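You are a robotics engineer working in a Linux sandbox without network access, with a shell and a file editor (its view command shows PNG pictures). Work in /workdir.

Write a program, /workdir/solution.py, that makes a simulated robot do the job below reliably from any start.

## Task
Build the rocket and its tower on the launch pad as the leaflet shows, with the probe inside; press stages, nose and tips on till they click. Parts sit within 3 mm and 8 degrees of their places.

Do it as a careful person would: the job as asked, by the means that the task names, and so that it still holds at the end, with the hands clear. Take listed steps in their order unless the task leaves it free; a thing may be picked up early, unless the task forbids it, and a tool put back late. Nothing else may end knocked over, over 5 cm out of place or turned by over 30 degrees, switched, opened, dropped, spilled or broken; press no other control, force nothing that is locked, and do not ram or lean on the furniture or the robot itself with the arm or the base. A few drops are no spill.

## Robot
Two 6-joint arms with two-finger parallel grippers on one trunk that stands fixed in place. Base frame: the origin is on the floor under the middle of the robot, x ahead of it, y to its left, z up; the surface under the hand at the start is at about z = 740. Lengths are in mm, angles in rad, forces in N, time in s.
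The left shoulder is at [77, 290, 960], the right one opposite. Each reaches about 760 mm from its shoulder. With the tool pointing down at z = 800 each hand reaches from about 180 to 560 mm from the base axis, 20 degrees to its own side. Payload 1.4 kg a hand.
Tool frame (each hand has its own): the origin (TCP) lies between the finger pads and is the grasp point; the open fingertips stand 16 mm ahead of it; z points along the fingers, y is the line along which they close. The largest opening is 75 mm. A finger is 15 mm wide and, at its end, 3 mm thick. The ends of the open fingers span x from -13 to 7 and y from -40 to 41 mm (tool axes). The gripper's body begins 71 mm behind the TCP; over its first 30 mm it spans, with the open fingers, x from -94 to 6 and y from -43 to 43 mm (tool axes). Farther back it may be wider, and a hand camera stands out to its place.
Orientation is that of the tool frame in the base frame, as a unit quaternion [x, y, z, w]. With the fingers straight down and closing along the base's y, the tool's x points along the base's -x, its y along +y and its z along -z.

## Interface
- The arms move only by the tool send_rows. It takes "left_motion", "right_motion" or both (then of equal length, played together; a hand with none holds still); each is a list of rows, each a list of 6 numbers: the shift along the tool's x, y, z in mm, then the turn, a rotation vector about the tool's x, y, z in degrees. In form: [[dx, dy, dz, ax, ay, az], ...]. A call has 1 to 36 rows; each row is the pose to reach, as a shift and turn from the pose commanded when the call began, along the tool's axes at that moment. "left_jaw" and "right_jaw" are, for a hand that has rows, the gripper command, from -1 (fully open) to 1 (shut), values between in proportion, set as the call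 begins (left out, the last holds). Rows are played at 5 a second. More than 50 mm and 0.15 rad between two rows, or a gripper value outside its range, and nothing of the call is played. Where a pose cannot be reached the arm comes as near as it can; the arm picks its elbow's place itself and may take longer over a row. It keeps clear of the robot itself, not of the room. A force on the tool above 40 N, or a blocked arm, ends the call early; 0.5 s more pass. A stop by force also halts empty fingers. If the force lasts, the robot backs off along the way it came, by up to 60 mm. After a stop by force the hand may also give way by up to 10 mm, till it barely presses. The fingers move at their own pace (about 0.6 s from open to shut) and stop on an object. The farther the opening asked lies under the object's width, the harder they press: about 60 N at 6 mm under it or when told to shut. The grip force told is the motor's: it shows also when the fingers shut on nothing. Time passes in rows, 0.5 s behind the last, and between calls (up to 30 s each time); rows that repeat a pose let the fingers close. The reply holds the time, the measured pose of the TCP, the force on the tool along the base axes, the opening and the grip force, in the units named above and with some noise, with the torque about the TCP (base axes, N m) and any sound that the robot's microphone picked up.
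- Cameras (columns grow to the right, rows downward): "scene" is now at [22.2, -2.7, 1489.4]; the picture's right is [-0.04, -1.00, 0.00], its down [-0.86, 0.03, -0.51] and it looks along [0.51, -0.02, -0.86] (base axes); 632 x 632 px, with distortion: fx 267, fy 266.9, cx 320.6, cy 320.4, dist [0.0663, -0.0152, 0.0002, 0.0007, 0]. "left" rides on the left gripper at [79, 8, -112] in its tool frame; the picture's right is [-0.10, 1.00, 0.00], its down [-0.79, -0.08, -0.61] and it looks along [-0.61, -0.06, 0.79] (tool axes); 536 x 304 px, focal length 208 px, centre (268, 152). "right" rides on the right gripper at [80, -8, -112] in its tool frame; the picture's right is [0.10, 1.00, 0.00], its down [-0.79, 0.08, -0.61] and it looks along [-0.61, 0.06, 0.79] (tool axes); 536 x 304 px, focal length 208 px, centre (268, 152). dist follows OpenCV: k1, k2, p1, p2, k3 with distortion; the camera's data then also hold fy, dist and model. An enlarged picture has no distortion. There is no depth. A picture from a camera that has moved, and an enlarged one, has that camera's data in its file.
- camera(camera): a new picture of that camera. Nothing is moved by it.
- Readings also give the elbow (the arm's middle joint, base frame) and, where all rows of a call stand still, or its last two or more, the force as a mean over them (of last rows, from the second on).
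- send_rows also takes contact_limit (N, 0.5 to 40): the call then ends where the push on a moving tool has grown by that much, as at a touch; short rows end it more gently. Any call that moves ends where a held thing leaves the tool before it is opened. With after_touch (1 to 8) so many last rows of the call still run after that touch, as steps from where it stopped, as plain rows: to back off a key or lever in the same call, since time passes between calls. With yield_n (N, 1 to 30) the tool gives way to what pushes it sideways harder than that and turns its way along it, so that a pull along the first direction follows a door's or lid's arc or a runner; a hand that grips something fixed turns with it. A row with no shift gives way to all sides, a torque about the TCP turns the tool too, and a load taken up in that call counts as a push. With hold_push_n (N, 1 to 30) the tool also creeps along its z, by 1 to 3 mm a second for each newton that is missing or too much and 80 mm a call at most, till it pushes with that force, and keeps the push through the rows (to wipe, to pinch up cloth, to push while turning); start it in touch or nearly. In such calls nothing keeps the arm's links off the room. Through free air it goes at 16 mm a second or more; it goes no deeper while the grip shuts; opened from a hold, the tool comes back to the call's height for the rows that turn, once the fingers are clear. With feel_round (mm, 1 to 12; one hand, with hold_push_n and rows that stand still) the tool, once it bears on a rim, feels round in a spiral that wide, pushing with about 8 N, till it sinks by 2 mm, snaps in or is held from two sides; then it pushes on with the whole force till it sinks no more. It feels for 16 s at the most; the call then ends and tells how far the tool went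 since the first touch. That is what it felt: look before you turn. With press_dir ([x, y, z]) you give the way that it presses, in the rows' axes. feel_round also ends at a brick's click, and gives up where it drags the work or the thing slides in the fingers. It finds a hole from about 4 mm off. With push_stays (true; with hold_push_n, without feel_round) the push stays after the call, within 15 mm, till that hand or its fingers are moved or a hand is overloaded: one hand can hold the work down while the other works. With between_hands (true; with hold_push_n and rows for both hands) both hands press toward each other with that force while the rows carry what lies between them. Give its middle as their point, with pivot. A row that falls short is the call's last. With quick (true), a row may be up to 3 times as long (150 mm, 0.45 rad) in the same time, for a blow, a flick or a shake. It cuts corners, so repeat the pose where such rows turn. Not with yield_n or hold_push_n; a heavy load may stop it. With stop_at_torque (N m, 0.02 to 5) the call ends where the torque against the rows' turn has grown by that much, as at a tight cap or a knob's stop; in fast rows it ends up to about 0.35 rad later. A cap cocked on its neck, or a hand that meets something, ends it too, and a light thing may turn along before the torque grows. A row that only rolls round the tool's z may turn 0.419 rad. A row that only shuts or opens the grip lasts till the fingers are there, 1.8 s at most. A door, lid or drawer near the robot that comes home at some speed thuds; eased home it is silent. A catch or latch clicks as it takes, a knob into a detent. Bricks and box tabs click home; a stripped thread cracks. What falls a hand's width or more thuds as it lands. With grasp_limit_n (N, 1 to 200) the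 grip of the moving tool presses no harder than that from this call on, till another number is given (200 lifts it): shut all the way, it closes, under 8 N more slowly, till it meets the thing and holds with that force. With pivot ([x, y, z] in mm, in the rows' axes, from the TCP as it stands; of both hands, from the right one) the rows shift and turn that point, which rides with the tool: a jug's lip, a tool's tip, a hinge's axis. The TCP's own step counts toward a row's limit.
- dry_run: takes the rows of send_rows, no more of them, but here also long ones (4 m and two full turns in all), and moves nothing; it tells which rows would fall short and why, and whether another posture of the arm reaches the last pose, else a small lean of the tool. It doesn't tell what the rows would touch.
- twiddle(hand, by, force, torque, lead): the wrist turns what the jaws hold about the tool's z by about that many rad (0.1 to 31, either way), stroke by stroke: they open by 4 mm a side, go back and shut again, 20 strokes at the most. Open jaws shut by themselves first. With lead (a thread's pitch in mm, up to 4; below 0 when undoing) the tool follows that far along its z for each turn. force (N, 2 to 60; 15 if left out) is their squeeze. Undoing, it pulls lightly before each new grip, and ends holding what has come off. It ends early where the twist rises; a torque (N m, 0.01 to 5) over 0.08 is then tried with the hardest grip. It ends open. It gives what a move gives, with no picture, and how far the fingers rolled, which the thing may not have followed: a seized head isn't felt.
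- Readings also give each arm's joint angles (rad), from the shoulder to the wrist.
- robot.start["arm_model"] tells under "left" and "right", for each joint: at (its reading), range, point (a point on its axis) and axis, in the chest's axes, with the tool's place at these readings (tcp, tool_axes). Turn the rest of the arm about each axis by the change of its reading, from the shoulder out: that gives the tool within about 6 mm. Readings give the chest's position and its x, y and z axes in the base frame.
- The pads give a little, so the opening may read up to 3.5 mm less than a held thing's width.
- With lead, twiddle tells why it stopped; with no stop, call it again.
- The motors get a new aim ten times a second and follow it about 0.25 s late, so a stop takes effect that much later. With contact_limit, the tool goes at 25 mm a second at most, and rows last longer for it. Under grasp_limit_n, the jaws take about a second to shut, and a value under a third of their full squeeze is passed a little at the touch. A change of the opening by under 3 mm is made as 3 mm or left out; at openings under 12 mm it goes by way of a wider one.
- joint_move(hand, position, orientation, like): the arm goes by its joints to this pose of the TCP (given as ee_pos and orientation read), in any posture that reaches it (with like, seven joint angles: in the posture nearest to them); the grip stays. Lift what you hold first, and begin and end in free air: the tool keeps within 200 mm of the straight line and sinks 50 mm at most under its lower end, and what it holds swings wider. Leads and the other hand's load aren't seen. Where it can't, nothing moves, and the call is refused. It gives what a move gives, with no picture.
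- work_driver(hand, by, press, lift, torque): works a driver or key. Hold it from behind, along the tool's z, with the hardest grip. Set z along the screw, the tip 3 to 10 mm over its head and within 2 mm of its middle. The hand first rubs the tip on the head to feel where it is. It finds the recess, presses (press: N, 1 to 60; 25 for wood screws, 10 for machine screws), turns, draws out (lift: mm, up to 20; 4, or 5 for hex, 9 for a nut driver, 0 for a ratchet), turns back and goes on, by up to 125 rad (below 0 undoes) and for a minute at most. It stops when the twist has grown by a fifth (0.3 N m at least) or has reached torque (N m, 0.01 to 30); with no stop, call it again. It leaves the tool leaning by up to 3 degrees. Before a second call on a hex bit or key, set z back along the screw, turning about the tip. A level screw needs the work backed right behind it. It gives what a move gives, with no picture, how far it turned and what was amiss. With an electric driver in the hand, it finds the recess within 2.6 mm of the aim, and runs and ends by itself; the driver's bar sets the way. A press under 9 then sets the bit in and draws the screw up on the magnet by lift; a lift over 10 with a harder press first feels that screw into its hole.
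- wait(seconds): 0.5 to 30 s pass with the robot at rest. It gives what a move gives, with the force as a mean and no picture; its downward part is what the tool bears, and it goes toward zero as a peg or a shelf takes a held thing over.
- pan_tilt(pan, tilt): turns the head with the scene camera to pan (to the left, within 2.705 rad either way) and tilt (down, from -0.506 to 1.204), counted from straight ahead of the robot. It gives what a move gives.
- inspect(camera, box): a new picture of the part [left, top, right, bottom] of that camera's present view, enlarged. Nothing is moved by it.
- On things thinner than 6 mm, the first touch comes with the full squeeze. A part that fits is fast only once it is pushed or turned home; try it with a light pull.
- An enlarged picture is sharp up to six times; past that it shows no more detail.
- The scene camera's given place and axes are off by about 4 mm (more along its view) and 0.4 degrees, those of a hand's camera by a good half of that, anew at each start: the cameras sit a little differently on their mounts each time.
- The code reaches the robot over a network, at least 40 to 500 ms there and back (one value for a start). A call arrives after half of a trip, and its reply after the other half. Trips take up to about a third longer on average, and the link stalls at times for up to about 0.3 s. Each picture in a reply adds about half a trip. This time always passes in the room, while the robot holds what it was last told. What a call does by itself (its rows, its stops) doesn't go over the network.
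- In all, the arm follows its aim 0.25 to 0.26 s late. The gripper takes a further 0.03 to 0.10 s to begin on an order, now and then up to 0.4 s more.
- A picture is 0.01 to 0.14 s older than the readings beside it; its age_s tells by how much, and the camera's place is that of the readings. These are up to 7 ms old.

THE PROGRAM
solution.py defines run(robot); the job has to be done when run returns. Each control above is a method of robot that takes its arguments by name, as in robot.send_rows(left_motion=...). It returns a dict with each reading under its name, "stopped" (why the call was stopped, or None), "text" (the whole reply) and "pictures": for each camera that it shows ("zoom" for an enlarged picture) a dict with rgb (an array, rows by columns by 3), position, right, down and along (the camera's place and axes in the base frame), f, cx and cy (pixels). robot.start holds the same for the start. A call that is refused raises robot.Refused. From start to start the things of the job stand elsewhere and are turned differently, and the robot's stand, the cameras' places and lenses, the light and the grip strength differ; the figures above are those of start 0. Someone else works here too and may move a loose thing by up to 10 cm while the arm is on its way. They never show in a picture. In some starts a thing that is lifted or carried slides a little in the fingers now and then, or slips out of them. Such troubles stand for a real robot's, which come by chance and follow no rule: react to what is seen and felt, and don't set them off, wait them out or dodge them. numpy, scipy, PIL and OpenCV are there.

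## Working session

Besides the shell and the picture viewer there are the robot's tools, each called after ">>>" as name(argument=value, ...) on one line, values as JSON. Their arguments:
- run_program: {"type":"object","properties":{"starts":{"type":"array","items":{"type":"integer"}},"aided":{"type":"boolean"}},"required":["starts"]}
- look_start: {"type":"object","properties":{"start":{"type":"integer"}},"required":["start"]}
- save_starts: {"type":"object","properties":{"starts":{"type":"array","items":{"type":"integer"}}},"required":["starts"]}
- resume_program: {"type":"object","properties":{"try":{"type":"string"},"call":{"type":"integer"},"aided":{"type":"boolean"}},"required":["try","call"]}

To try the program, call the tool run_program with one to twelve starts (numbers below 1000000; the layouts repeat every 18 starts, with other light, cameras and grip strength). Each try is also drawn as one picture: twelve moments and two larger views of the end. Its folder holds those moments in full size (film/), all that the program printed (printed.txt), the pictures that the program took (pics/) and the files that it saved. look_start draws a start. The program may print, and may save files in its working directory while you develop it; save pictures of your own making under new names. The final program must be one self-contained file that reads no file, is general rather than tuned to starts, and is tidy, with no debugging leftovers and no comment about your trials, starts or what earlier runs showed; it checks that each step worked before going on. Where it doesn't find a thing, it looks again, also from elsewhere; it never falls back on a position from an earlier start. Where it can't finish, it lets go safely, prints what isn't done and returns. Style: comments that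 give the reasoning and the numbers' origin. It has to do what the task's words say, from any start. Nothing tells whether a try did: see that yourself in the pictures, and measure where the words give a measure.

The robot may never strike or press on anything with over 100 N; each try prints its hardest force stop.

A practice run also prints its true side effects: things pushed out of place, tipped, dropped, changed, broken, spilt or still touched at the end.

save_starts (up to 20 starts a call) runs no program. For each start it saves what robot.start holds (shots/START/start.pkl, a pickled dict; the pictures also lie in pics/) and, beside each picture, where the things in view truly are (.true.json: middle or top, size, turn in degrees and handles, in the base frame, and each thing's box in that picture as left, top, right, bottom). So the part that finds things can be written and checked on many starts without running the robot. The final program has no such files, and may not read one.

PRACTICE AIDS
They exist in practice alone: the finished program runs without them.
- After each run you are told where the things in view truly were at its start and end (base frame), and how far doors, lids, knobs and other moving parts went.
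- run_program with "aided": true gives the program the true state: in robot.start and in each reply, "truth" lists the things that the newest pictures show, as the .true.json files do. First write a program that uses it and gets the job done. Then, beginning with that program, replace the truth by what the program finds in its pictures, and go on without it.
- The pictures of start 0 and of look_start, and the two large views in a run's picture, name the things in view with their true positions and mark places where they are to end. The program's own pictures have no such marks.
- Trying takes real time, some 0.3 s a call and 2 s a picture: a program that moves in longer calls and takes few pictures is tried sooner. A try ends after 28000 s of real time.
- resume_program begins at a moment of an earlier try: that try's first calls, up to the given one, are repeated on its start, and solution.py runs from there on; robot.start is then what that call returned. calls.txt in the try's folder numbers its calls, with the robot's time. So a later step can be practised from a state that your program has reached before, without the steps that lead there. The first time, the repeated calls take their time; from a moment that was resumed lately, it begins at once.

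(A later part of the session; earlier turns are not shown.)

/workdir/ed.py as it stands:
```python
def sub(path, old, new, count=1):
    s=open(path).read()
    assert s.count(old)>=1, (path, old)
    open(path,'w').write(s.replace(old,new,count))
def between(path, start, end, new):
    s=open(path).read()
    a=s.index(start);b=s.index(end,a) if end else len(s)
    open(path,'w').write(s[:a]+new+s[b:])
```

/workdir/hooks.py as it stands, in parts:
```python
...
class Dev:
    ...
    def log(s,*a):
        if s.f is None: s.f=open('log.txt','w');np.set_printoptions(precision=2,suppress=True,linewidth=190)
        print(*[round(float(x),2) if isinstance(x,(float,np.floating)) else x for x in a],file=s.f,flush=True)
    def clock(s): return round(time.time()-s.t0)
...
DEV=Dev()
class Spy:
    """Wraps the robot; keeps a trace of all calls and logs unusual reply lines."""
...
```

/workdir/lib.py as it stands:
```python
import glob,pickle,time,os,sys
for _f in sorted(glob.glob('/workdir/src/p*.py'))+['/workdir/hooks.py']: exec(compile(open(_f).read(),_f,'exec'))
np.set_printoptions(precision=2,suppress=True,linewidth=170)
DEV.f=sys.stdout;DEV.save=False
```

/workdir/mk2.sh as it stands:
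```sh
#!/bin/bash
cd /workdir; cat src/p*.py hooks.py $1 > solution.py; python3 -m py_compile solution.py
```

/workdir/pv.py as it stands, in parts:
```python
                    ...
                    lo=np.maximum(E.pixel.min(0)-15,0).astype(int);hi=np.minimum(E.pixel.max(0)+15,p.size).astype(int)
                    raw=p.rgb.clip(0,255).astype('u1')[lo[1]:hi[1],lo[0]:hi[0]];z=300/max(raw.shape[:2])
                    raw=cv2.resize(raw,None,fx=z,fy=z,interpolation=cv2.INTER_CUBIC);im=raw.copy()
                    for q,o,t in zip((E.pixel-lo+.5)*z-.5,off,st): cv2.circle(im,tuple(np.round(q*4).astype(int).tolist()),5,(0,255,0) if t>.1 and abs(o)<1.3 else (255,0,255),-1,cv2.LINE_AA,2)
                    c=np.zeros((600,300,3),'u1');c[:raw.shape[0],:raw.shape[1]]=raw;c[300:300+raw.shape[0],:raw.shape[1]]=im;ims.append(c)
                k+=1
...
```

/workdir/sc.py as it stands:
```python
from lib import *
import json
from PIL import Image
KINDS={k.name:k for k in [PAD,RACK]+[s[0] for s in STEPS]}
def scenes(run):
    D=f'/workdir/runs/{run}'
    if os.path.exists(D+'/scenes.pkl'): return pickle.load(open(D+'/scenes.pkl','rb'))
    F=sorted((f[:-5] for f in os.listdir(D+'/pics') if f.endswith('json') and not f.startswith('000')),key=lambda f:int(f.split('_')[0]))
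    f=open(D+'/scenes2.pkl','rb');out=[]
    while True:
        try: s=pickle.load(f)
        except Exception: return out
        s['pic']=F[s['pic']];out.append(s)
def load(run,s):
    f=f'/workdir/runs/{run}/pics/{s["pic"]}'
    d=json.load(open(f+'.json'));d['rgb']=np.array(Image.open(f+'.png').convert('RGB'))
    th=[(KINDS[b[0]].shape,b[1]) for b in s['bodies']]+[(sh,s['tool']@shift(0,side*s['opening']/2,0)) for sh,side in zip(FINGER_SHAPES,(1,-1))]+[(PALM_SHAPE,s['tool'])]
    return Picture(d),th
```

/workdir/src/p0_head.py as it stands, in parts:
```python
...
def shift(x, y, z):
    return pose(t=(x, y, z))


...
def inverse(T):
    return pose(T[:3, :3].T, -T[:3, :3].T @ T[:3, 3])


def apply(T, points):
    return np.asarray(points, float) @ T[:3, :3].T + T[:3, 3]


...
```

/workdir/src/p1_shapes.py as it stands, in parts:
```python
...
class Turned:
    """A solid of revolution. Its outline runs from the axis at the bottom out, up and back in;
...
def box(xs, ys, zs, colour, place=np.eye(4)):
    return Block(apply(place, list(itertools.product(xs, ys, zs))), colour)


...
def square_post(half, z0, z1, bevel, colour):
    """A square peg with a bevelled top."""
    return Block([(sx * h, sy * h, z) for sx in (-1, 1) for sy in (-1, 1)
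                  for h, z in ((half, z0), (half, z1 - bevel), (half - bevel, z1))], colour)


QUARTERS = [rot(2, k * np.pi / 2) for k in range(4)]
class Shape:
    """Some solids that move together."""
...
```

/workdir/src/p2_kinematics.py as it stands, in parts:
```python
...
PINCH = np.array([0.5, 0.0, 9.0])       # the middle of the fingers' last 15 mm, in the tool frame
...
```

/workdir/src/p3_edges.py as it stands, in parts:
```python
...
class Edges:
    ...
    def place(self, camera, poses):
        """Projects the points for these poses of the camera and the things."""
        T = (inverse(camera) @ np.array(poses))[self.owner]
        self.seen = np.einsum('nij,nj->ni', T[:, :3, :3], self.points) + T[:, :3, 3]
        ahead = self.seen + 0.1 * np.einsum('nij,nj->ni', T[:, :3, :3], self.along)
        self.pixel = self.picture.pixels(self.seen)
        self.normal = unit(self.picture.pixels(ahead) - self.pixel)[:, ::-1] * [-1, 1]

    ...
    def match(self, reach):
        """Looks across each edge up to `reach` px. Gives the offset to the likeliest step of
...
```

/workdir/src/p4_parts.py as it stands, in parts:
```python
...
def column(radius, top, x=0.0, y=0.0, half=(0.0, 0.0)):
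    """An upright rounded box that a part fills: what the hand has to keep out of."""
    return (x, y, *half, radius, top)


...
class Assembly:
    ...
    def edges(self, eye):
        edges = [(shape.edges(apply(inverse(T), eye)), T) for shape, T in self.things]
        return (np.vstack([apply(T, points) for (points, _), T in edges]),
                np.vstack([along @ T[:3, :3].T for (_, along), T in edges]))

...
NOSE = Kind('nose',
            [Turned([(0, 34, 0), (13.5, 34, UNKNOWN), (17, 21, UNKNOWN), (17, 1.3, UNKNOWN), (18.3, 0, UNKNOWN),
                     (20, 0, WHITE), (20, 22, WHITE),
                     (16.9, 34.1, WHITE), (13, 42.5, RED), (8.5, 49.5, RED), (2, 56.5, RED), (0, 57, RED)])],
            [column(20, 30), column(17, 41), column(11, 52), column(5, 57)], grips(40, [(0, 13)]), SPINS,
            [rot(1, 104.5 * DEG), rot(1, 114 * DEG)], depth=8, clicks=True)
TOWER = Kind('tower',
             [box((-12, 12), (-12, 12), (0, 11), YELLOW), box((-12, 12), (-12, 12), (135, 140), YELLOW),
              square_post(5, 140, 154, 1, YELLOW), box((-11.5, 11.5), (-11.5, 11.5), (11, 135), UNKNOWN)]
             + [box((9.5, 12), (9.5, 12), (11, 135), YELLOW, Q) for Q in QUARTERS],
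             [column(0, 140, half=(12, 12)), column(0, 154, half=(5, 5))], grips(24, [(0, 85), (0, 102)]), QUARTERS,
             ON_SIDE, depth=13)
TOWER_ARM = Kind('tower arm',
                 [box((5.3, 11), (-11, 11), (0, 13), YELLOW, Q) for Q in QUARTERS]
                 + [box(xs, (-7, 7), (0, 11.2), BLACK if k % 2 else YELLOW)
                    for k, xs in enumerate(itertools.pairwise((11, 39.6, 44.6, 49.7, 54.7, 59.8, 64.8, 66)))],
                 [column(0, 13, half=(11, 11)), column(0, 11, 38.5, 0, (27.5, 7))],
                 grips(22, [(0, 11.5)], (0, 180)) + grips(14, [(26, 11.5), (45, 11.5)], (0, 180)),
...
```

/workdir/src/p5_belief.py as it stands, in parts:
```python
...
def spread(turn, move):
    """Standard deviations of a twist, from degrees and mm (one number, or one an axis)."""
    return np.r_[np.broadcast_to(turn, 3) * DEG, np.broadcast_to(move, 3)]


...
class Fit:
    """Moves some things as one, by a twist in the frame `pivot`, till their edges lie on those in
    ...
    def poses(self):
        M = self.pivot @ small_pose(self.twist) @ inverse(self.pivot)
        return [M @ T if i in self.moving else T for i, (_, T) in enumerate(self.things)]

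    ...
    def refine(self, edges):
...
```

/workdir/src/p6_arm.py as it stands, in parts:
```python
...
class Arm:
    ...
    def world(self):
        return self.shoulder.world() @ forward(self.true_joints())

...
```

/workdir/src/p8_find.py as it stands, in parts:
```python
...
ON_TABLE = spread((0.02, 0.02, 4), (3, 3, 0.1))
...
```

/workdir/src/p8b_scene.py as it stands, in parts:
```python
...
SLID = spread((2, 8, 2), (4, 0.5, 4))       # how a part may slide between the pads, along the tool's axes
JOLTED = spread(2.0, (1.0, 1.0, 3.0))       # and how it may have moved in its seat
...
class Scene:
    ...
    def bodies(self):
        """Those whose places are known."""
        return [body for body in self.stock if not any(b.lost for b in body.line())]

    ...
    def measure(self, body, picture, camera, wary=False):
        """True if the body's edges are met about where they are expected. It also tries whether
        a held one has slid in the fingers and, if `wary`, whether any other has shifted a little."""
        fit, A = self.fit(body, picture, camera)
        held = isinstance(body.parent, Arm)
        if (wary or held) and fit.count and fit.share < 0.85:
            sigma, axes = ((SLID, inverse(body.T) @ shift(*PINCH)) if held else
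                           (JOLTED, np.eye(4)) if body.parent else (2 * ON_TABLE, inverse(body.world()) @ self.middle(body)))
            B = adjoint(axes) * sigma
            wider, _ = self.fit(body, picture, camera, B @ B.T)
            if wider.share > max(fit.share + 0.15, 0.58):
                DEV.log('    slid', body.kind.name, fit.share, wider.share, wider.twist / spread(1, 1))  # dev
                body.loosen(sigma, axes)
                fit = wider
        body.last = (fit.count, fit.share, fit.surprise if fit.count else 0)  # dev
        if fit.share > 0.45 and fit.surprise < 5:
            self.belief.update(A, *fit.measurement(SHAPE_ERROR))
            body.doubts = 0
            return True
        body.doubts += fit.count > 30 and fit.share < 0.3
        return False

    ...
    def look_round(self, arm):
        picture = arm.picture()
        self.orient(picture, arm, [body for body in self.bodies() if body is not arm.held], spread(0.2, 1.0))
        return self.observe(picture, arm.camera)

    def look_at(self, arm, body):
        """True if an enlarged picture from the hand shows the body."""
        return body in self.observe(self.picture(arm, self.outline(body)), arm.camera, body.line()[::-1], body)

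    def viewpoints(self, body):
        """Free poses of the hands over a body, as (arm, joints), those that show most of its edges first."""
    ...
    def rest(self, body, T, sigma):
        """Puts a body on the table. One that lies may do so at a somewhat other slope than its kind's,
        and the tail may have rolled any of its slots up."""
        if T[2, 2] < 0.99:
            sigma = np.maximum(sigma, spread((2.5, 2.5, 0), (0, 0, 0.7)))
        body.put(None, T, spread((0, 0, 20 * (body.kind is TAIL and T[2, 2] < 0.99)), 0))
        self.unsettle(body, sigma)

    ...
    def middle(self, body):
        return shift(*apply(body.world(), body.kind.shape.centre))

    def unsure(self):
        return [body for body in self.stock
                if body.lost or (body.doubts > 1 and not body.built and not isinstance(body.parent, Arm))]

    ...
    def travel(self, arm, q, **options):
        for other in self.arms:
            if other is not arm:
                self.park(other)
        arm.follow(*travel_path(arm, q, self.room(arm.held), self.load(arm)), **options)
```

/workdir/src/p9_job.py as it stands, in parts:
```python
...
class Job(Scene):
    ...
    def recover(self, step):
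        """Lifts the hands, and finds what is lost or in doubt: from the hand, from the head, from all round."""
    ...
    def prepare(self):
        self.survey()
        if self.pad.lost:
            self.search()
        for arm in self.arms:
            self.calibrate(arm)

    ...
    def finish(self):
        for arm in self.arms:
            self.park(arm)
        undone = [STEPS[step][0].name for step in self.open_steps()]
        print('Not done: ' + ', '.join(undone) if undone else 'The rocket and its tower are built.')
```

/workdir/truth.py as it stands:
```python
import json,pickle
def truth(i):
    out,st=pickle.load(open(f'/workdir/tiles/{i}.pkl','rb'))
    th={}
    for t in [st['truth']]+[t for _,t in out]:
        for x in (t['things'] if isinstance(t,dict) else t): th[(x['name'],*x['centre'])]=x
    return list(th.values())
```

```bash
cd /workdir && cat > exp6.py <<'E'
def run(robot):
    job=Job(Spy(robot))
    try:
        job.prepare()
        if job.unsure(): DEV.log('UNSURE',[b.kind.name for b in job.unsure()]);job.recover(0)
        DEV.log('UNSURE',[b.kind.name for b in job.unsure()])
        for body in job.bodies():
            if body.kind in (NOSE,TOWER,TOWER_ARM):
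                views=job.viewpoints(body)
                for _ in range(4):
                    if views:
                        arm,q=views[0]
                        try:
                            job.travel(arm,q);job.look_round(arm);DEV.log('LOOK',body.kind.name,job.look_at(arm,body),body.last)
                        except Setback as e: DEV.log('SETBACK',e)
                        views=[v for v in views if v[0] is not arm or np.abs(v[1]-q).max()>.6]
        job.finish()
    except Exception:
        DEV.log(traceback.format_exc());raise
    DEV.log('end',DEV.clock())
E
./mk2.sh exp6.py; cat t29.py t27.py; ls tiles
```

```text
from lib import *
K={k.name:k for k in (PAD,RACK,TOWER,TAIL,LOWER_TANK,NOSE,UPPER_TANK,COLLAR,TOWER_ARM,PROBE,BOOSTER,TIP)}
def load(i):
    F,C,spots=pickle.load(open(f'tiles/found{i}.pkl','rb'));st=pickle.load(open(f'shots/{i}/start.pkl','rb'))
    rb=type('R',(),dict(start=st));B=Belief();arms=[Arm(rb,B,n) for n in ('left','right')]
    F=[(n,on_table(*T[:2,3],yaw_of(T)) if n=='tower arm' else T) for n,T in F]
    return arms,[(K[n],T) for n,T in F]+[(FIN,dict(F)['rack']@T) for T in RACK_SLOTS],C,spots
def dbg(arms,k,T,room,rise,n=4):
    tools=(T@k.alike[:,None]@k.grips).reshape(-1,4,4);W=np.tile(k.widths,len(k.alike))
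    for arm in arms:
        q=arm.joints_for(tools)
        with np.errstate(invalid='ignore'): pc=posture_cost(q);pr=posture_cost(arm.joints_for(shift(0,0,rise)@tools))
        ok=np.flatnonzero(np.isfinite(q).all(1)&(q>Q_MIN-.1).all(1)&(q<Q_MAX+.1).all(1))
        if not len(ok): continue
        ce,ra=hand_balls(tools[ok],W[ok]+10);air=clearances(ce,ra+HAND_MARGINS,room);la=clearances(*link_balls(arm.base,q[ok]),room)
        for m in np.argsort(-np.minimum(air.min(1),la.min(1)-12))[:n]:
            j=ok[m];print(' ',arm.name,'lean',round(np.degrees(np.arctan2(-tools[j,2,0],-tools[j,2,2]))),apply(inverse(T)@tools[j],PINCH),q[j],'pc %.1f %.1f'%(pc[j],pr[j]),'air',np.array([air[m,g].min() for g in BALL_GROUPS]),air[m].argmin(),'link',la[m].min().round(),la[m].argmin())
if __name__=='__main__':
  for i,name,j in ((0,'tower arm',0),(11,'tower arm',0),(15,'tip',0),(17,'nose',0)):
    arms,B,C,spots=load(i);k=K[name];b=max([b for b in B if b[0] is k],key=lambda b:b[1][0,3])
    print(i,name,b[1][:3,3]);dbg(arms,k,b[1],np.vstack([x[0].room(x[1]) for x in B if x is not b]+[C]),.5*k.height+25)
  for i in (5,13):
    arms,B,C,spots=load(i);k=TOWER_ARM;b=[b for b in B if b[0] is k][0];R=Router(arms,k);pad=B[0][1];P=[]
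    for kk,h,place in STEPS: P.append((pad if h is None else P[h])@place)
    room=np.vstack([s[0].room(T) for s,T in zip(STEPS[:-1],P)]+[C,PAD.room(pad)])
    e=R.seat(P[-1],room);s=R.station(b[1],room)
    for nm,st in(('s',s),('e',e)):
        print(i,nm,[('LR'[a],round(apply(k.grips[g],PINCH)[0]),int(k.grips[g][1,1]>0),round(np.degrees(np.arctan2(-k.grips[g][2,0],-k.grips[g][2,2]))),round(st.cost[a,g])) for a,g in zip(*np.nonzero(np.isfinite(st.cost)))])
    sts=R.between(spots,room,[]);print(sorted({tuple(x.T[:2,3].round()) for x in sts}))
# layouts for offline planning: finder where it worked, truth for the rest
from lib import *
from truth import truth
from PIL import Image
N={'side booster':BOOSTER,'upper tank':UPPER_TANK,'lower tank':LOWER_TANK,'tapered collar':COLLAR,'space probe':PROBE,'rocket fin':FIN,'rocket tail':TAIL,'tower arm':TOWER_ARM,'launch tower':TOWER,'nose cone':NOSE}
R=Assembly([(RACK.shape,np.eye(4))]+[(FIN.shape,T) for T in RACK_SLOTS]);R.name='rack'
ALL=[PAD,R,TOWER,TAIL,LOWER_TANK,NOSE,UPPER_TANK,COLLAR,TOWER_ARM,PROBE]+4*[BOOSTER,TIP]
for i in map(int,sys.argv[1:]):
    out,st=pickle.load(open(f'tiles/{i}.pkl','rb'));t=time.time();tiles=[Picture(t) for t,_ in out]
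    S=Survey(table_plan(tiles,tiles[0].given),np.random.default_rng(0));F=S.find(ALL);C=S.clutter()
    print(i,len(F),len(C),len(S.spots()),round(time.time()-t),flush=True)
    pickle.dump(([(k.name,T) for k,T in F],C,S.spots()),open(f'tiles/found{i}.pkl','wb'))
    im=S.plan.rgb.clip(0,255).astype('u1')
    for x,y,a,hx,hy,r,top in C: cv2.polylines(im,[S.pixels(apply(on_table(x,y,a),[(hx,hy,0),(hx,-hy,0),(-hx,-hy,0),(-hx,hy,0)])).astype('i4')],True,(0,255,255),2)
    for p in S.pixels(S.spots()): cv2.circle(im,tuple(p.astype(int).tolist()),2,(0,255,0),-1)
    Image.fromarray(im).save(f'tmp/c{i}.png')
0.pkl
0.png
1.pkl
1.png
10.pkl
10.png
11.pkl
11.png
12.pkl
12.png
13.pkl
13.png
14.pkl
14.png
15.pkl
15.png
16.pkl
16.png
17.pkl
17.png
2.pkl
2.png
3.pkl
3.png
4.pkl
4.png
5.pkl
5.png
6.pkl
6.png
7.pkl
7.png
8.pkl
8.png
9.pkl
9.png
found0.pkl
found1.pkl
found10.pkl
found11.pkl
found12.pkl
found13.pkl
found14.pkl
found15.pkl
found16.pkl
found17.pkl
found2.pkl
found3.pkl
found4.pkl
found5.pkl
found6.pkl
found7.pkl
found8.pkl
found9.pkl
```

>>> run_program(starts=[4,7,13,14,17], aided=true)

```text
start 4: the program ran to its end; ended at 309 s after 106 calls; force stops 0; side effects: none; picture: runs/025_start4/film.png
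truly, at the start (base frame, mm): rocket tail middle [303.0, 76.0, 774.0], turned 105.0 degrees; rocket fin middle [211.0, -80.0, 766.0], turned 8.0 degrees; rocket fin middle [217.0, -116.0, 766.0], turned 8.0 degrees; rocket fin middle [222.0, -152.0, 766.0], turned 8.0 degrees; rocket fin middle [227.0, -187.0, 766.0], turned 8.0 degrees; space probe middle [498.0, 254.0, 755.0], turned 124.0 degrees; side booster middle [301.0, -201.0, 777.0], turned 129.0 degrees; side booster middle [476.0, -265.0, 777.0], turned 67.0 degrees; side booster middle [403.0, -586.0, 777.0], turned -76.0 degrees; side booster middle [242.0, -372.0, 777.0], turned 133.0 degrees; launch tower middle [482.0, 74.0, 817.0], turned -118.0 degrees; tower arm middle [401.0, -269.0, 746.0], turned 139.0 degrees; lower tank middle [378.0, 111.0, 767.0], turned 15.0 degrees; tapered collar middle [301.0, 284.0, 755.0], turned 54.0 degrees; upper tank middle [290.0, 156.0, 759.0], turned 176.0 degrees; nose cone middle [295.0, -11.0, 758.0], turned -58.0 degrees
truly, at the end (base frame, mm): rocket tail middle [303.0, 76.0, 774.0], turned 105.0 degrees; rocket fin middle [211.0, -80.0, 766.0], turned 8.0 degrees; rocket fin middle [217.0, -116.0, 766.0], turned 8.0 degrees; rocket fin middle [222.0, -152.0, 766.0], turned 8.0 degrees; rocket fin middle [227.0, -187.0, 766.0], turned 8.0 degrees; space probe middle [498.0, 254.0, 755.0], turned 124.0 degrees; side booster middle [301.0, -201.0, 777.0], turned 129.0 degrees; side booster middle [476.0, -265.0, 777.0], turned 67.0 degrees; side booster middle [403.0, -586.0, 777.0], turned -76.0 degrees; side booster middle [242.0, -372.0, 777.0], turned 133.0 degrees; launch tower middle [482.0, 74.0, 817.0], turned -118.0 degrees; tower arm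 middle [401.0, -269.0, 746.0], turned 139.0 degrees; lower tank middle [378.0, 111.0, 767.0], turned 15.0 degrees; tapered collar middle [301.0, 284.0, 755.0], turned 54.0 degrees; upper tank middle [290.0, 156.0, 759.0], turned 176.0 degrees; nose cone middle [295.0, -11.0, 758.0], turned -58.0 degrees
Not done: tail, fin, fin, fin, fin, booster, booster, booster, booster, tip, tip, tip, tip, lower tank, collar, upper tank, probe, nose, tower, tower arm

start 7: the program ran to its end; ended at 212 s after 74 calls; force stops 0; side effects: none; picture: runs/025_start7/film.png
truly, at the start (base frame, mm): rocket tail middle [307.0, 127.0, 774.0], turned -125.0 degrees; rocket fin middle [214.0, 12.0, 766.0], turned 34.0 degrees; rocket fin middle [234.0, -18.0, 766.0], turned 34.0 degrees; rocket fin middle [254.0, -48.0, 766.0], turned 34.0 degrees; rocket fin middle [273.0, -78.0, 766.0], turned 34.0 degrees; space probe middle [534.0, 118.0, 755.0], turned 82.0 degrees; side booster middle [363.0, -201.0, 777.0], turned -5.0 degrees; side booster middle [453.0, -246.0, 777.0], turned 166.0 degrees; side booster middle [206.0, -229.0, 777.0], turned 85.0 degrees; side booster middle [524.0, -148.0, 777.0], turned 32.0 degrees; launch tower middle [484.0, 162.0, 817.0], turned -116.0 degrees; tower arm middle [525.0, -350.0, 746.0], turned -115.0 degrees; lower tank middle [401.0, 115.0, 767.0], turned 74.0 degrees; tapered collar middle [520.0, 283.0, 755.0], turned -177.0 degrees; upper tank middle [261.0, 321.0, 759.0], turned 170.0 degrees; nose cone middle [535.0, -54.0, 758.0], turned 98.0 degrees
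truly, at the end (base frame, mm): rocket tail middle [307.0, 127.0, 774.0], turned -125.0 degrees; rocket fin middle [214.0, 12.0, 766.0], turned 34.0 degrees; rocket fin middle [234.0, -18.0, 766.0], turned 34.0 degrees; rocket fin middle [254.0, -48.0, 766.0], turned 34.0 degrees; rocket fin middle [273.0, -78.0, 766.0], turned 34.0 degrees; space probe middle [534.0, 118.0, 755.0], turned 82.0 degrees; side booster middle [363.0, -201.0, 777.0], turned -5.0 degrees; side booster middle [453.0, -246.0, 777.0], turned 166.0 degrees; side booster middle [206.0, -229.0, 777.0], turned 85.0 degrees; side booster middle [524.0, -148.0, 777.0], turned 32.0 degrees; launch tower middle [484.0, 162.0, 817.0], turned -116.0 degrees; tower arm middle [525.0, -350.0, 746.0], turned -115.0 degrees; lower tank middle [401.0, 115.0, 767.0], turned 74.0 degrees; tapered collar middle [520.0, 283.0, 755.0], turned -177.0 degrees; upper tank middle [261.0, 321.0, 759.0], turned 170.0 degrees; nose cone middle [535.0, -54.0, 758.0], turned 98.0 degrees
Not done: tail, fin, fin, fin, fin, booster, booster, booster, booster, tip, tip, tip, tip, lower tank, collar, upper tank, probe, nose, tower, tower arm

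start 13: the program ran to its end; ended at 173 s after 59 calls; force stops 0; side effects: none; picture: runs/025_start13/film.png
truly, at the start (base frame, mm): rocket tail middle [570.0, 344.0, 774.0], turned -101.0 degrees; rocket fin middle [436.0, 158.0, 766.0], turned -1.0 degrees; rocket fin middle [435.0, 122.0, 766.0], turned -1.0 degrees; rocket fin middle [434.0, 86.0, 766.0], turned -1.0 degrees; rocket fin middle [433.0, 50.0, 766.0], turned -1.0 degrees; space probe middle [384.0, 263.0, 755.0], turned -5.0 degrees; side booster middle [506.0, 210.0, 777.0], turned -43.0 degrees; side booster middle [402.0, -1.0, 777.0], turned -103.0 degrees; side booster middle [579.0, -209.0, 777.0], turned 98.0 degrees; side booster middle [690.0, -45.0, 777.0], turned -73.0 degrees; launch tower middle [687.0, 201.0, 817.0], turned -68.0 degrees; tower arm middle [612.0, -86.0, 746.0], turned 174.0 degrees; lower tank middle [415.0, 467.0, 767.0], turned 87.0 degrees; tapered collar middle [332.0, 366.0, 755.0], turned -138.0 degrees; upper tank middle [489.0, 288.0, 759.0], turned -42.0 degrees; nose cone middle [690.0, 340.0, 758.0], turned 83.0 degrees
truly, at the end (base frame, mm): rocket tail middle [570.0, 344.0, 774.0], turned -101.0 degrees; rocket fin middle [436.0, 158.0, 766.0], turned -1.0 degrees; rocket fin middle [435.0, 122.0, 766.0], turned -1.0 degrees; rocket fin middle [434.0, 86.0, 766.0], turned -1.0 degrees; rocket fin middle [433.0, 50.0, 766.0], turned -1.0 degrees; space probe middle [384.0, 263.0, 755.0], turned -5.0 degrees; side booster middle [506.0, 210.0, 777.0], turned -43.0 degrees; side booster middle [402.0, -1.0, 777.0], turned -103.0 degrees; side booster middle [579.0, -209.0, 777.0], turned 98.0 degrees; side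 booster middle [690.0, -45.0, 777.0], turned -73.0 degrees; launch tower middle [687.0, 201.0, 817.0], turned -68.0 degrees; tower arm middle [612.0, -86.0, 746.0], turned 174.0 degrees; lower tank middle [415.0, 467.0, 767.0], turned 87.0 degrees; tapered collar middle [332.0, 366.0, 755.0], turned -138.0 degrees; upper tank middle [489.0, 288.0, 759.0], turned -42.0 degrees; nose cone middle [690.0, 340.0, 758.0], turned 83.0 degrees
Not done: tail, fin, fin, fin, fin, booster, booster, booster, booster, tip, tip, tip, tip, lower tank, collar, upper tank, probe, nose, tower, tower arm

start 14: the program ran to its end; ended at 256 s after 96 calls; force stops 0; side effects: none; picture: runs/025_start14/film.png
truly, at the start (base frame, mm): rocket tail middle [386.0, 240.0, 774.0], turned 155.0 degrees; rocket fin middle [347.0, 121.0, 766.0], turned -5.0 degrees; rocket fin middle [344.0, 85.0, 766.0], turned -5.0 degrees; rocket fin middle [341.0, 49.0, 766.0], turned -5.0 degrees; rocket fin middle [338.0, 13.0, 766.0], turned -5.0 degrees; space probe middle [303.0, 319.0, 755.0], turned -147.0 degrees; side booster middle [362.0, -260.0, 777.0], turned -122.0 degrees; side booster middle [658.0, -42.0, 777.0], turned -34.0 degrees; side booster middle [653.0, -248.0, 777.0], turned 180.0 degrees; side booster middle [350.0, -63.0, 777.0], turned 170.0 degrees; launch tower middle [463.0, 241.0, 817.0], turned -78.0 degrees; tower arm middle [643.0, -120.0, 746.0], turned 8.0 degrees; lower tank middle [338.0, 476.0, 767.0], turned -2.0 degrees; tapered collar middle [575.0, 325.0, 755.0], turned 167.0 degrees; upper tank middle [676.0, 74.0, 759.0], turned 180.0 degrees; nose cone middle [431.0, 470.0, 758.0], turned 42.0 degrees
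truly, at the end (base frame, mm): rocket tail middle [386.0, 240.0, 774.0], turned 155.0 degrees; rocket fin middle [347.0, 121.0, 766.0], turned -5.0 degrees; rocket fin middle [344.0, 85.0, 766.0], turned -5.0 degrees; rocket fin middle [341.0, 49.0, 766.0], turned -5.0 degrees; rocket fin middle [338.0, 13.0, 766.0], turned -5.0 degrees; space probe middle [303.0, 319.0, 755.0], turned -147.0 degrees; side booster middle [362.0, -260.0, 777.0], turned -122.0 degrees; side booster middle [658.0, -42.0, 777.0], turned -34.0 degrees; side booster middle [653.0, -248.0, 777.0], turned 180.0 degrees; side booster middle [350.0, -63.0, 777.0], turned 170.0 degrees; launch tower middle [463.0, 241.0, 817.0], turned -78.0 degrees; tower arm middle [643.0, -120.0, 746.0], turned 8.0 degrees; lower tank middle [338.0, 476.0, 767.0], turned -2.0 degrees; tapered collar middle [575.0, 325.0, 755.0], turned 167.0 degrees; upper tank middle [676.0, 74.0, 759.0], turned 180.0 degrees; nose cone middle [431.0, 470.0, 758.0], turned 42.0 degrees
Not done: tail, fin, fin, fin, fin, booster, booster, booster, booster, tip, tip, tip, tip, lower tank, collar, upper tank, probe, nose, tower, tower arm

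start 17: the program ran to its end; ended at 170 s after 63 calls; force stops 0; side effects: none; picture: runs/025_start17/film.png
truly, at the start (base frame, mm): rocket tail middle [491.0, 234.0, 774.0], turned -70.0 degrees; rocket fin middle [417.0, 113.0, 766.0], turned 2.0 degrees; rocket fin middle [419.0, 77.0, 766.0], turned 2.0 degrees; rocket fin middle [420.0, 41.0, 766.0], turned 2.0 degrees; rocket fin middle [421.0, 5.0, 766.0], turned 2.0 degrees; space probe middle [609.0, 324.0, 755.0], turned -19.0 degrees; side booster middle [361.0, 233.0, 777.0], turned -9.0 degrees; side booster middle [646.0, -273.0, 777.0], turned -26.0 degrees; side booster middle [379.0, -79.0, 777.0], turned -31.0 degrees; side booster middle [732.0, -44.0, 777.0], turned 90.0 degrees; launch tower middle [580.0, 207.0, 817.0], turned -114.0 degrees; tower arm middle [551.0, -124.0, 746.0], turned 155.0 degrees; lower tank middle [482.0, 458.0, 767.0], turned 15.0 degrees; tapered collar middle [351.0, 435.0, 755.0], turned -102.0 degrees; upper tank middle [399.0, 323.0, 759.0], turned -117.0 degrees; nose cone middle [687.0, 202.0, 758.0], turned 16.0 degrees
truly, at the end (base frame, mm): rocket tail middle [491.0, 234.0, 774.0], turned -70.0 degrees; rocket fin middle [417.0, 113.0, 766.0], turned 2.0 degrees; rocket fin middle [419.0, 77.0, 766.0], turned 2.0 degrees; rocket fin middle [420.0, 41.0, 766.0], turned 2.0 degrees; rocket fin middle [421.0, 5.0, 766.0], turned 2.0 degrees; space probe middle [609.0, 324.0, 755.0], turned -19.0 degrees; side booster middle [361.0, 233.0, 777.0], turned -9.0 degrees; side booster middle [646.0, -273.0, 777.0], turned -26.0 degrees; side booster middle [379.0, -79.0, 777.0], turned -31.0 degrees; side booster middle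 [732.0, -44.0, 777.0], turned 90.0 degrees; launch tower middle [580.0, 207.0, 817.0], turned -114.0 degrees; tower arm middle [551.0, -124.0, 746.0], turned 155.0 degrees; lower tank middle [482.0, 458.0, 767.0], turned 15.0 degrees; tapered collar middle [351.0, 435.0, 755.0], turned -102.0 degrees; upper tank middle [399.0, 323.0, 759.0], turned -117.0 degrees; nose cone middle [687.0, 202.0, 758.0], turned 16.0 degrees
Not done: tail, fin, fin, fin, fin, booster, booster, booster, booster, tip, tip, tip, tip, lower tank, collar, upper tank, probe, nose, tower, tower arm
```

```bash
cd /workdir && for s in 4 7 13 14 17; do echo "== $s"; grep "UNSURE\|LOOK\|SETBACK\|##\|!!" runs/025_start$s/log.txt | sed 's/np.float64//g; s/\([0-9]\.[0-9][0-9]\)[0-9]*/\1/g' | cut -c1-150 | tr '\n' ';'; echo; done
```

```text
== 4
UNSURE ['rack'];UNSURE ['rack'];LOOK nose True (196, (0.92), (0.89));LOOK nose True (192, (0.94), (0.76));LOOK nose True (190, (0.78), (0.68));LOOK nose True (176, (0.95), (1.40));LOOK tower True (537, (0.90), (0.75));LOOK tower True (247, (0.91), (0.12));LOOK tower True (403, (0.84), (0.56));LOOK tower True (388, (0.77), (1.05));LOOK tower arm True (605, (0.68), (0.94));LOOK tower arm True (629, (0.75), (2.53));LOOK tower arm True (578, (0.69), (0.28));LOOK tower arm True (545, (0.67), (0.74));
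== 7
UNSURE [];LOOK nose True (174, (0.77), (1.09));LOOK nose True (173, (0.67), (0.60));LOOK nose True (147, (0.54), (0.46));LOOK nose True (191, (0.57), (0.68));LOOK tower True (256, (0.94), (0.44));LOOK tower True (412, (0.91), (0.24));LOOK tower True (362, (0.86), (0.67));LOOK tower True (342, (0.91), (1.08));LOOK tower arm True (600, (0.72), (1.16));LOOK tower arm True (626, (0.73), (1.29));LOOK tower arm True (607, (0.61), (0.89));LOOK tower arm True (604, (0.64), (1.11));
== 13
UNSURE [];LOOK nose False (173, (0.21), (0.61));LOOK nose False (160, (0.12), (3.17));LOOK tower True (176, (0.84), (0.69));LOOK tower arm True (509, (0.61), (3.06));LOOK tower arm True (565, (0.58), (1.34));LOOK tower arm True (564, (0.71), (0.42));LOOK tower arm True (557, (0.68), (0.28));
== 14
UNSURE ['lower tank'];UNSURE [];LOOK nose True (194, (0.92), (1.41));LOOK nose True (171, (0.74), (0.81));LOOK nose True (195, (0.76), (1.23));LOOK nose True (193, (0.91), (0.86));LOOK tower True (375, (0.84), (1.78));LOOK tower True (471, (0.86), (0.71));LOOK tower True (397, (0.75), (0.59));LOOK tower True (367, (0.88), (0.30));LOOK tower arm True (530, (0.56), (1.44));LOOK tower arm True (536, (0.48), (1.25));LOOK tower arm True (431, (0.87), (0.35));
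== 17
UNSURE [];LOOK nose True (150, (0.73), (0.88));LOOK tower True (505, (0.79), (0.86));LOOK tower True (239, (0.89), (0.62));LOOK tower True (449, (0.75), (0.86));LOOK tower True (357, (0.83), (1.03));LOOK tower arm True (557, (0.74), (0.44));LOOK tower arm True (532, (0.69), (1.48));LOOK tower arm True (558, (0.74), (0.14));LOOK tower arm True (561, (0.65), (0.46));
```

```bash
cd /workdir && export OMP_NUM_THREADS=1; R=025_start4,025_start7,025_start13,025_start14,025_start17; python3 pv.py $R nose 2,6,7,8,9 | cut -c1-120; python3 turnfit.py 025_start4,025_start7,025_start14,025_start17,024_start1 nose
```

```text
0 025_start4 19      was 196 0.92 now 201 0.97 up -0.24 [ 0.09 -0.37  0.02  0.14  0.09  0.12]
1 025_start4 21      was 192 0.95 now 192 0.98 up -0.23 [-0.12 -0.61 -0.    0.12 -0.06  0.12]
2 025_start4 23      was 190 0.78 now 188 0.79 up -0.24 [-0.17 -0.1   0.04 -0.47 -0.62  0.02]
3 025_start4 25      was 176 0.95 now 176 0.97 up -0.24 [ 0.07 -0.24 -0.01  0.2  -0.03  0.06]
4 025_start7 9      was 174 0.78 now 174 0.81 up -0.25 [-0.4  -0.21  0.01 -0.69  0.64  0.24]
5 025_start7 11      was 173 0.67 now 173 0.78 up -0.25 [-0.34 -0.18  0.    0.16  0.19  0.21]
6 025_start7 13      was 147 0.54 now 147 0.61 up -0.24 [-0.07 -0.38 -0.01 -0.12  0.66 -0.09]
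7 025_start7 15      was 191 0.57 now 194 0.74 up -0.24 [-0.33 -0.31 -0.01 -0.52  1.05 -0.74]
8 025_start13 9      was 173 0.22 now 173 0.41 up -0.29 [ 0.03  0.69 -0.01 -0.23 -0.73 -1.45]
9 025_start13 11      was 160 0.13 now 173 0.33 up -0.25 [ 0.83 -2.26  0.01 -4.23 -1.44 -4.8 ]
10 025_start14 17      was 194 0.92 now 206 0.98 up -0.22 [ 0.01 -1.62  0.09  0.13  0.03 -0.44]
11 025_start14 19      was 171 0.75 now 170 0.75 up -0.25 [ 0.05  0.02 -0.03 -0.04  0.08 -0.13]
12 025_start14 21      was 195 0.77 now 196 0.75 up -0.25 [ 0.11 -0.07  0.03 -0.07 -0.15 -0.16]
13 025_start14 23      was 193 0.92 now 195 0.91 up -0.25 [ 0.03  0.03 -0.04 -0.1   0.03 -0.03]
14 025_start17 9      was 150 0.73 now 150 0.84 up -0.24 [ 0.63  0.52 -0.01 -1.14  1.37 -0.84]
nose 14 met 0.77
nose 14 met 0.82
nose 14 met 0.86
   r   0.0 ->   0.00 +-0.70   z  34.0 ->  34.00 +-0.70
   r  13.5 ->  13.69 +-0.68   z  34.0 ->  34.00 +-0.01
   r  17.0 ->  17.00 +-0.70   z  21.0 ->  21.00 +-0.70
   r  17.0 ->  16.94 +-0.65   z   1.3 ->   1.04 +-0.33
   r  18.3 ->  18.60 +-0.62   z   0.0 ->  -0.26 +-0.15
   r  20.0 ->  20.00 +-0.02   z   0.0 ->  -0.26 +-0.11
   r  20.0 ->  20.00 +-0.02   z  22.0 ->  21.99 +-0.35
   r  16.9 ->  16.89 +-0.07   z  34.1 ->  33.91 +-0.10
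   r  13.0 ->  12.81 +-0.31   z  42.5 ->  42.52 +-0.58
   r   8.5 ->   8.38 +-0.33   z  49.5 ->  50.02 +-0.43
   r   2.0 ->   2.01 +-0.17   z  56.5 ->  56.76 +-0.18
   r   0.0 ->   0.00 +-0.70   z  57.0 ->  57.00 +-0.70
```

View /workdir/tmp/pv.png

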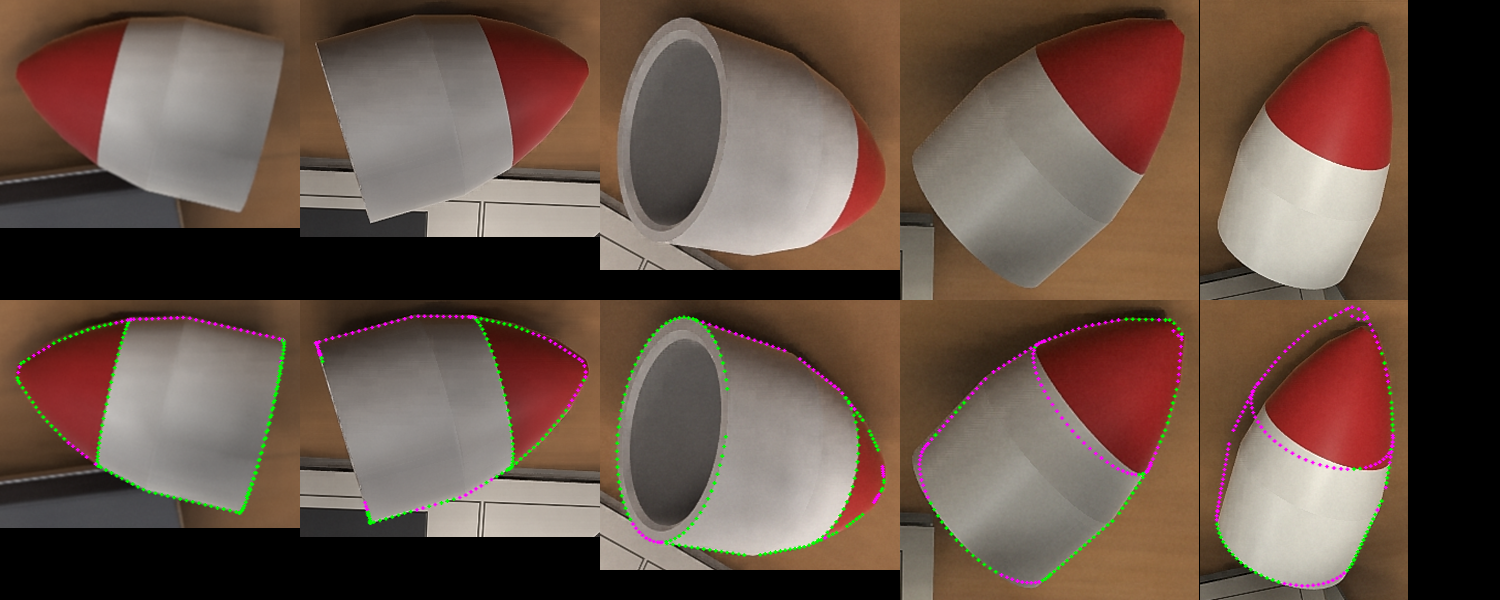

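```bash
cd /workdir && export OMP_NUM_THREADS=1; python3 - <<'E'
from ed import *
between('src/p4_parts.py',"            [Turned([(0, 34, 0), (13.5, 34, UNKNOWN)","            [column(20, 30), column(17, 41), column(11, 52)",'''            [Turned([(0, 34, 0), (13.5, 34, UNKNOWN), (17, 21, GREY), (17, 1.3, GREY), (18.4, 0, WHITE), (20, 0, WHITE),
                     (20, 22, WHITE), (16.9, 34.1, WHITE), (12.8, 42.7, RED), (8.4, 50.2, RED), (2, 57, RED), (0, 57, RED)])],
''')
E
grep "found nose" runs/025_start13/log.txt;  grep -n "nose" runs/025_start13/log.txt | grep -o "pic [0-9]* \|nosee:[^ ]*" | tr '\n' ' '; python3 - <<'E'
from sc import *
np.set_printoptions(precision=2,suppress=True,linewidth=170)
rng=np.random.default_rng(0)
for s in scenes('025_start13'):
    if s['n'] in (9,11):
        i=[b[0] for b in s['bodies']].index('nose');p,th=load('025_start13',s);T=th[i][1]
        for sg in (spread((.04,.04,8),(6,6,.2)),spread((5,5,8),(6,6,2)),spread(8,6)):
            c=shift(*apply(T,NOSE.shape.centre))
            f=Fit(p,s['cam'],th,[i],c,np.diag(sg**2),rng);print(s['n'],f.share,f.twist/spread(1,1),T[:3,2],f.poses()[i][:3,2],apply(f.poses()[i],NOSE.shape.centre))
E
python3 pv.py 025_start4,025_start7,025_start14,025_start17,024_start1 nose | grep -o "now [0-9]* [0-9.]*" | awk '{printf "%s ",$3}'
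```

```text
  found nose [715.79 326.34 764.9 ] -0.25 was -
pic 1  nosee:80/0.70/0.9 pic 2  nosee:53/0.92/0.3 pic 3  nosee:50/0.88/0.1 pic 5  nosee:60/0.84/0.2 pic 6  nosee:31/0.59/0.1 pic 7  nosee:50/0.94/0.1 pic 8  nosee:100/0.61/0.4 pic 9  nosee:173/0.22/0.6 pic 10  nosee:76/0.33/1.0 pic 11  nosee:160/0.13/3.2 pic 12  nosee:75/0.70/0.2 pic 14  nosee:25/0.75/0.0 pic 18  nosee:42/0.35/0.0 9 0.5679939179555619 [-0.   -0.    0.36  2.8   0.24 -0.02] [-0.83  0.48 -0.28] [-0.83  0.48 -0.28] [689.41 347.41 757.67]
9 0.9399369119327079 [-2.22 -7.29 -7.85  2.35 -0.49  0.57] [-0.83  0.48 -0.28] [-0.71  0.58 -0.4 ] [688.96 346.68 758.26]
9 0.9403846308355158 [-1.22 -8.09 -7.45  2.5  -0.45  0.5 ] [-0.83  0.48 -0.28] [-0.71  0.58 -0.4 ] [689.11 346.72 758.19]
11 0.496469171279441 [-0.   -0.   -3.82 15.32 -0.89  0.01] [-0.83  0.48 -0.28] [-0.79  0.54 -0.28] [702.2  346.18 757.71]
11 0.9522502516152849 [-1.74 -7.59 -7.66 14.11 -1.13  1.41] [-0.83  0.48 -0.28] [-0.71  0.58 -0.4 ] [700.99 345.94 759.11]
11 0.9299561144162302 [-2.54 -6.83 -8.09 13.93 -0.91  1.64] [-0.83  0.48 -0.28] [-0.71  0.58 -0.4 ] [700.81 346.15 759.34]
0.98 0.99 0.86 0.99 0.94 0.89 0.77 0.81 0.94 0.74 0.79 0.93 0.96 0.83 
```

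```bash
cd /workdir && export OMP_NUM_THREADS=1; python3 - <<'E'
from ed import *
F='src/p8b_scene.py'
sub(F,'''            sigma, axes = ((SLID, inverse(body.T) @ shift(*PINCH)) if held else
                           (JOLTED, np.eye(4)) if body.parent else (2 * ON_TABLE, inverse(body.world()) @ self.middle(body)))
''','''            if held:
                sigma, axes = SLID, inverse(body.T) @ shift(*PINCH)
            elif body.parent:
                sigma, axes = JOLTED, np.eye(4)
            else:
                sigma = 2 * ON_TABLE if body.world()[2, 2] > 0.999 else np.maximum(2 * ON_TABLE, spread(6, 2))
                axes = inverse(body.world()) @ self.middle(body)
''')
sub(F,"spread((2.5, 2.5, 0), (0, 0, 0.7))","spread((4, 4, 0), (0, 0, 0.7))")
E
R=025_start4,025_start7,025_start13,025_start14,025_start17; sed -i 's/z=300\/max/z=Z\/max/; s/np.zeros((600,300,3)/np.zeros((2*Z,Z,3)/; s/c\[300:300+/c[Z:Z+/; s/^k=0/k=0;Z=int(os.environ.get("Z",300))/' pv.py; Z=380 python3 pv.py $R "tower arm" 0,7,12,13 | grep -o "now [0-9]* [0-9.]*" | awk '{printf "%s ",$3}'
```

```text
0.78 0.77 0.77 0.71 0.74 0.77 0.71 0.84 0.68 0.68 0.74 0.68 0.75 0.85 0.89 0.79 0.75 0.82 0.70 
```

View /workdir/tmp/pv.png

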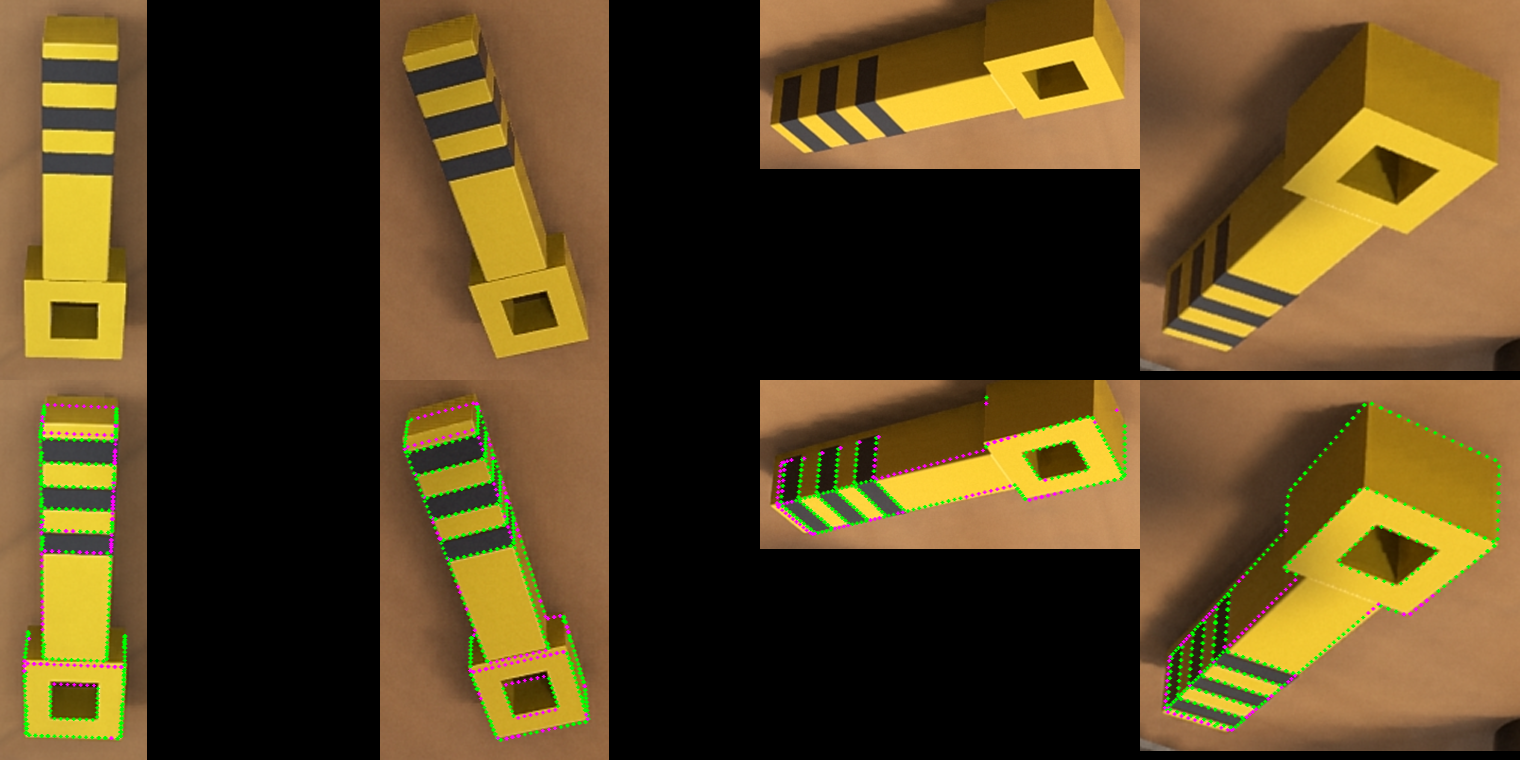

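```bash
cd /workdir && export OMP_NUM_THREADS=1; python3 - <<'E'
import json
t=json.load(open('shots/4/pics/000_scene.true.json'))
for x in (t if isinstance(t,list) else t.get('things',t)):
    if 'tower' in x['name']: print(x)
E
cat > boxfit.py <<'E'
"""Coordinate search on the sizes of a part made of boxes."""
from sc import *
def arm(p):
    xs=[p['x0']+k*p['pitch'] for k in range(6)]
    return ([box((p['hole'],p['half']),(-p['half'],p['half']),(0,p['h']),YELLOW,Q) for Q in QUARTERS]
      +[box((p['half'],p['end']),(-p['w'],p['w']),(0,p['top']),YELLOW)]
      +[box(xs[k:k+2],(-p['w']-.05,p['w']+.05),(p['low'],p['top']+.05),BLACK) for k in (0,2,4)])
def tower(p):
    h=p['half']
    return ([box((-h,h),(-h,h),(0,p['foot']),YELLOW),box((-h,h),(-h,h),(p['cap'],p['top']),YELLOW),square_post(p['peg'],p['top'],154,p['bevel'],YELLOW),
       box((.5-h,h-.5),(.5-h,h-.5),(p['foot'],p['cap']),UNKNOWN)]+[box((h-p['leg'],h),(h-p['leg'],h),(p['foot'],p['cap']),YELLOW,Q) for Q in QUARTERS])
name=sys.argv[2]
build,P={'tower arm':(arm,dict(x0=39.6,pitch=5.04,hole=5.3,half=11,h=13,end=67.5,w=7,top=11.6,low=1.5)),'tower':(tower,dict(half=12,foot=11,cap=135,top=140,peg=5,bevel=1,leg=2.5))}[name]
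data=[]
for run in sys.argv[1].split(','):
    for s in scenes(run):
        for i,b in enumerate(s['bodies']):
            if 'zoom' in s['pic'] and b[0]==name and b[4] and b[4][0]>150 and b[4][1]>.4: p,th=load(run,s);data.append([p,[t for j,t in enumerate(th) if j==i or j>=len(th)-3],s['cam']])
data=data[::len(data)//16+1];rng=np.random.default_rng(0)
def score(P,keep=False):
    sh=Shape(build(P));tot=0
    for d in data:
        p,th,cam=d;th=[(sh,th[0][1])]+th[1:]
        f=Fit.__new__(Fit);f.picture,f.camera,f.things,f.moving,f.pivot=p,cam,th,[0],th[0][1];f.twist=np.zeros(6);f.root=np.diag(spread(2,2))
        E=f.edges(3.);f.refine(E);E.place(cam,f.poses());off,st=E.match(3)
        tot+=np.mean(np.minimum(st/.3,1)*np.exp(-.5*(off/.7)**2))
        if keep: d[1]=[(sh,f.poses()[0])]+th[1:]
    return tot/len(data)
score(P,True);best=score(P,True)
for step in (.6,.3,.15):
    for k in P:
        for sg in (1,-1):
            while True:
                Q=dict(P);Q[k]+=sg*step*(.2 if k=='pitch' else 1);v=score(Q)
                if v>best+.001: best,P=v,Q
                else: break
    score(P,True);best=score(P);print(round(best,3),{k:round(v,2) for k,v in P.items()},flush=True)
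E
R=025_start4,025_start7,025_start13,025_start14,025_start17; (python3 boxfit.py $R "tower arm" & python3 boxfit.py $R tower; wait)
```

```text
{'name': 'launch tower', 'centre': [482.0, 74.0, 817.0], 'size': [24.0, 24.0, 154.0], 'yaw': -118.0, 'tilt': 0, 'foot_top_z': [740.0, 894.0], 'box': [252, 270, 264, 281]}
{'name': 'tower arm', 'centre': [401.0, -269.0, 746.0], 'size': [77.0, 22.0, 13.0], 'yaw': 139.0, 'tilt': 0, 'foot_top_z': [740.0, 753.0], 'box': [364, 290, 378, 311]}
0.688 {'half': 12, 'foot': 11.0, 'cap': 135, 'top': 140, 'peg': 5, 'bevel': 1, 'leg': 1.9}
0.595 {'x0': 39.6, 'pitch': 5.04, 'hole': 5.3, 'half': 11, 'h': 12.4, 'end': 67.5, 'w': 7, 'top': 12.2, 'low': 0.9}
0.695 {'half': 12, 'foot': 11.0, 'cap': 135, 'top': 140, 'peg': 5, 'bevel': 1.3, 'leg': 1.9}
0.685 {'x0': 39.3, 'pitch': 5.1, 'hole': 5.3, 'half': 11, 'h': 12.4, 'end': 67.5, 'w': 7.3, 'top': 12.5, 'low': 1.2}
0.697 {'half': 12, 'foot': 11.0, 'cap': 135, 'top': 139.85, 'peg': 5, 'bevel': 1.3, 'leg': 1.9}
0.751 {'x0': 39.15, 'pitch': 5.13, 'hole': 5.45, 'half': 11.15, 'h': 12.25, 'end': 67.5, 'w': 7.3, 'top': 12.35, 'low': 1.2}
```

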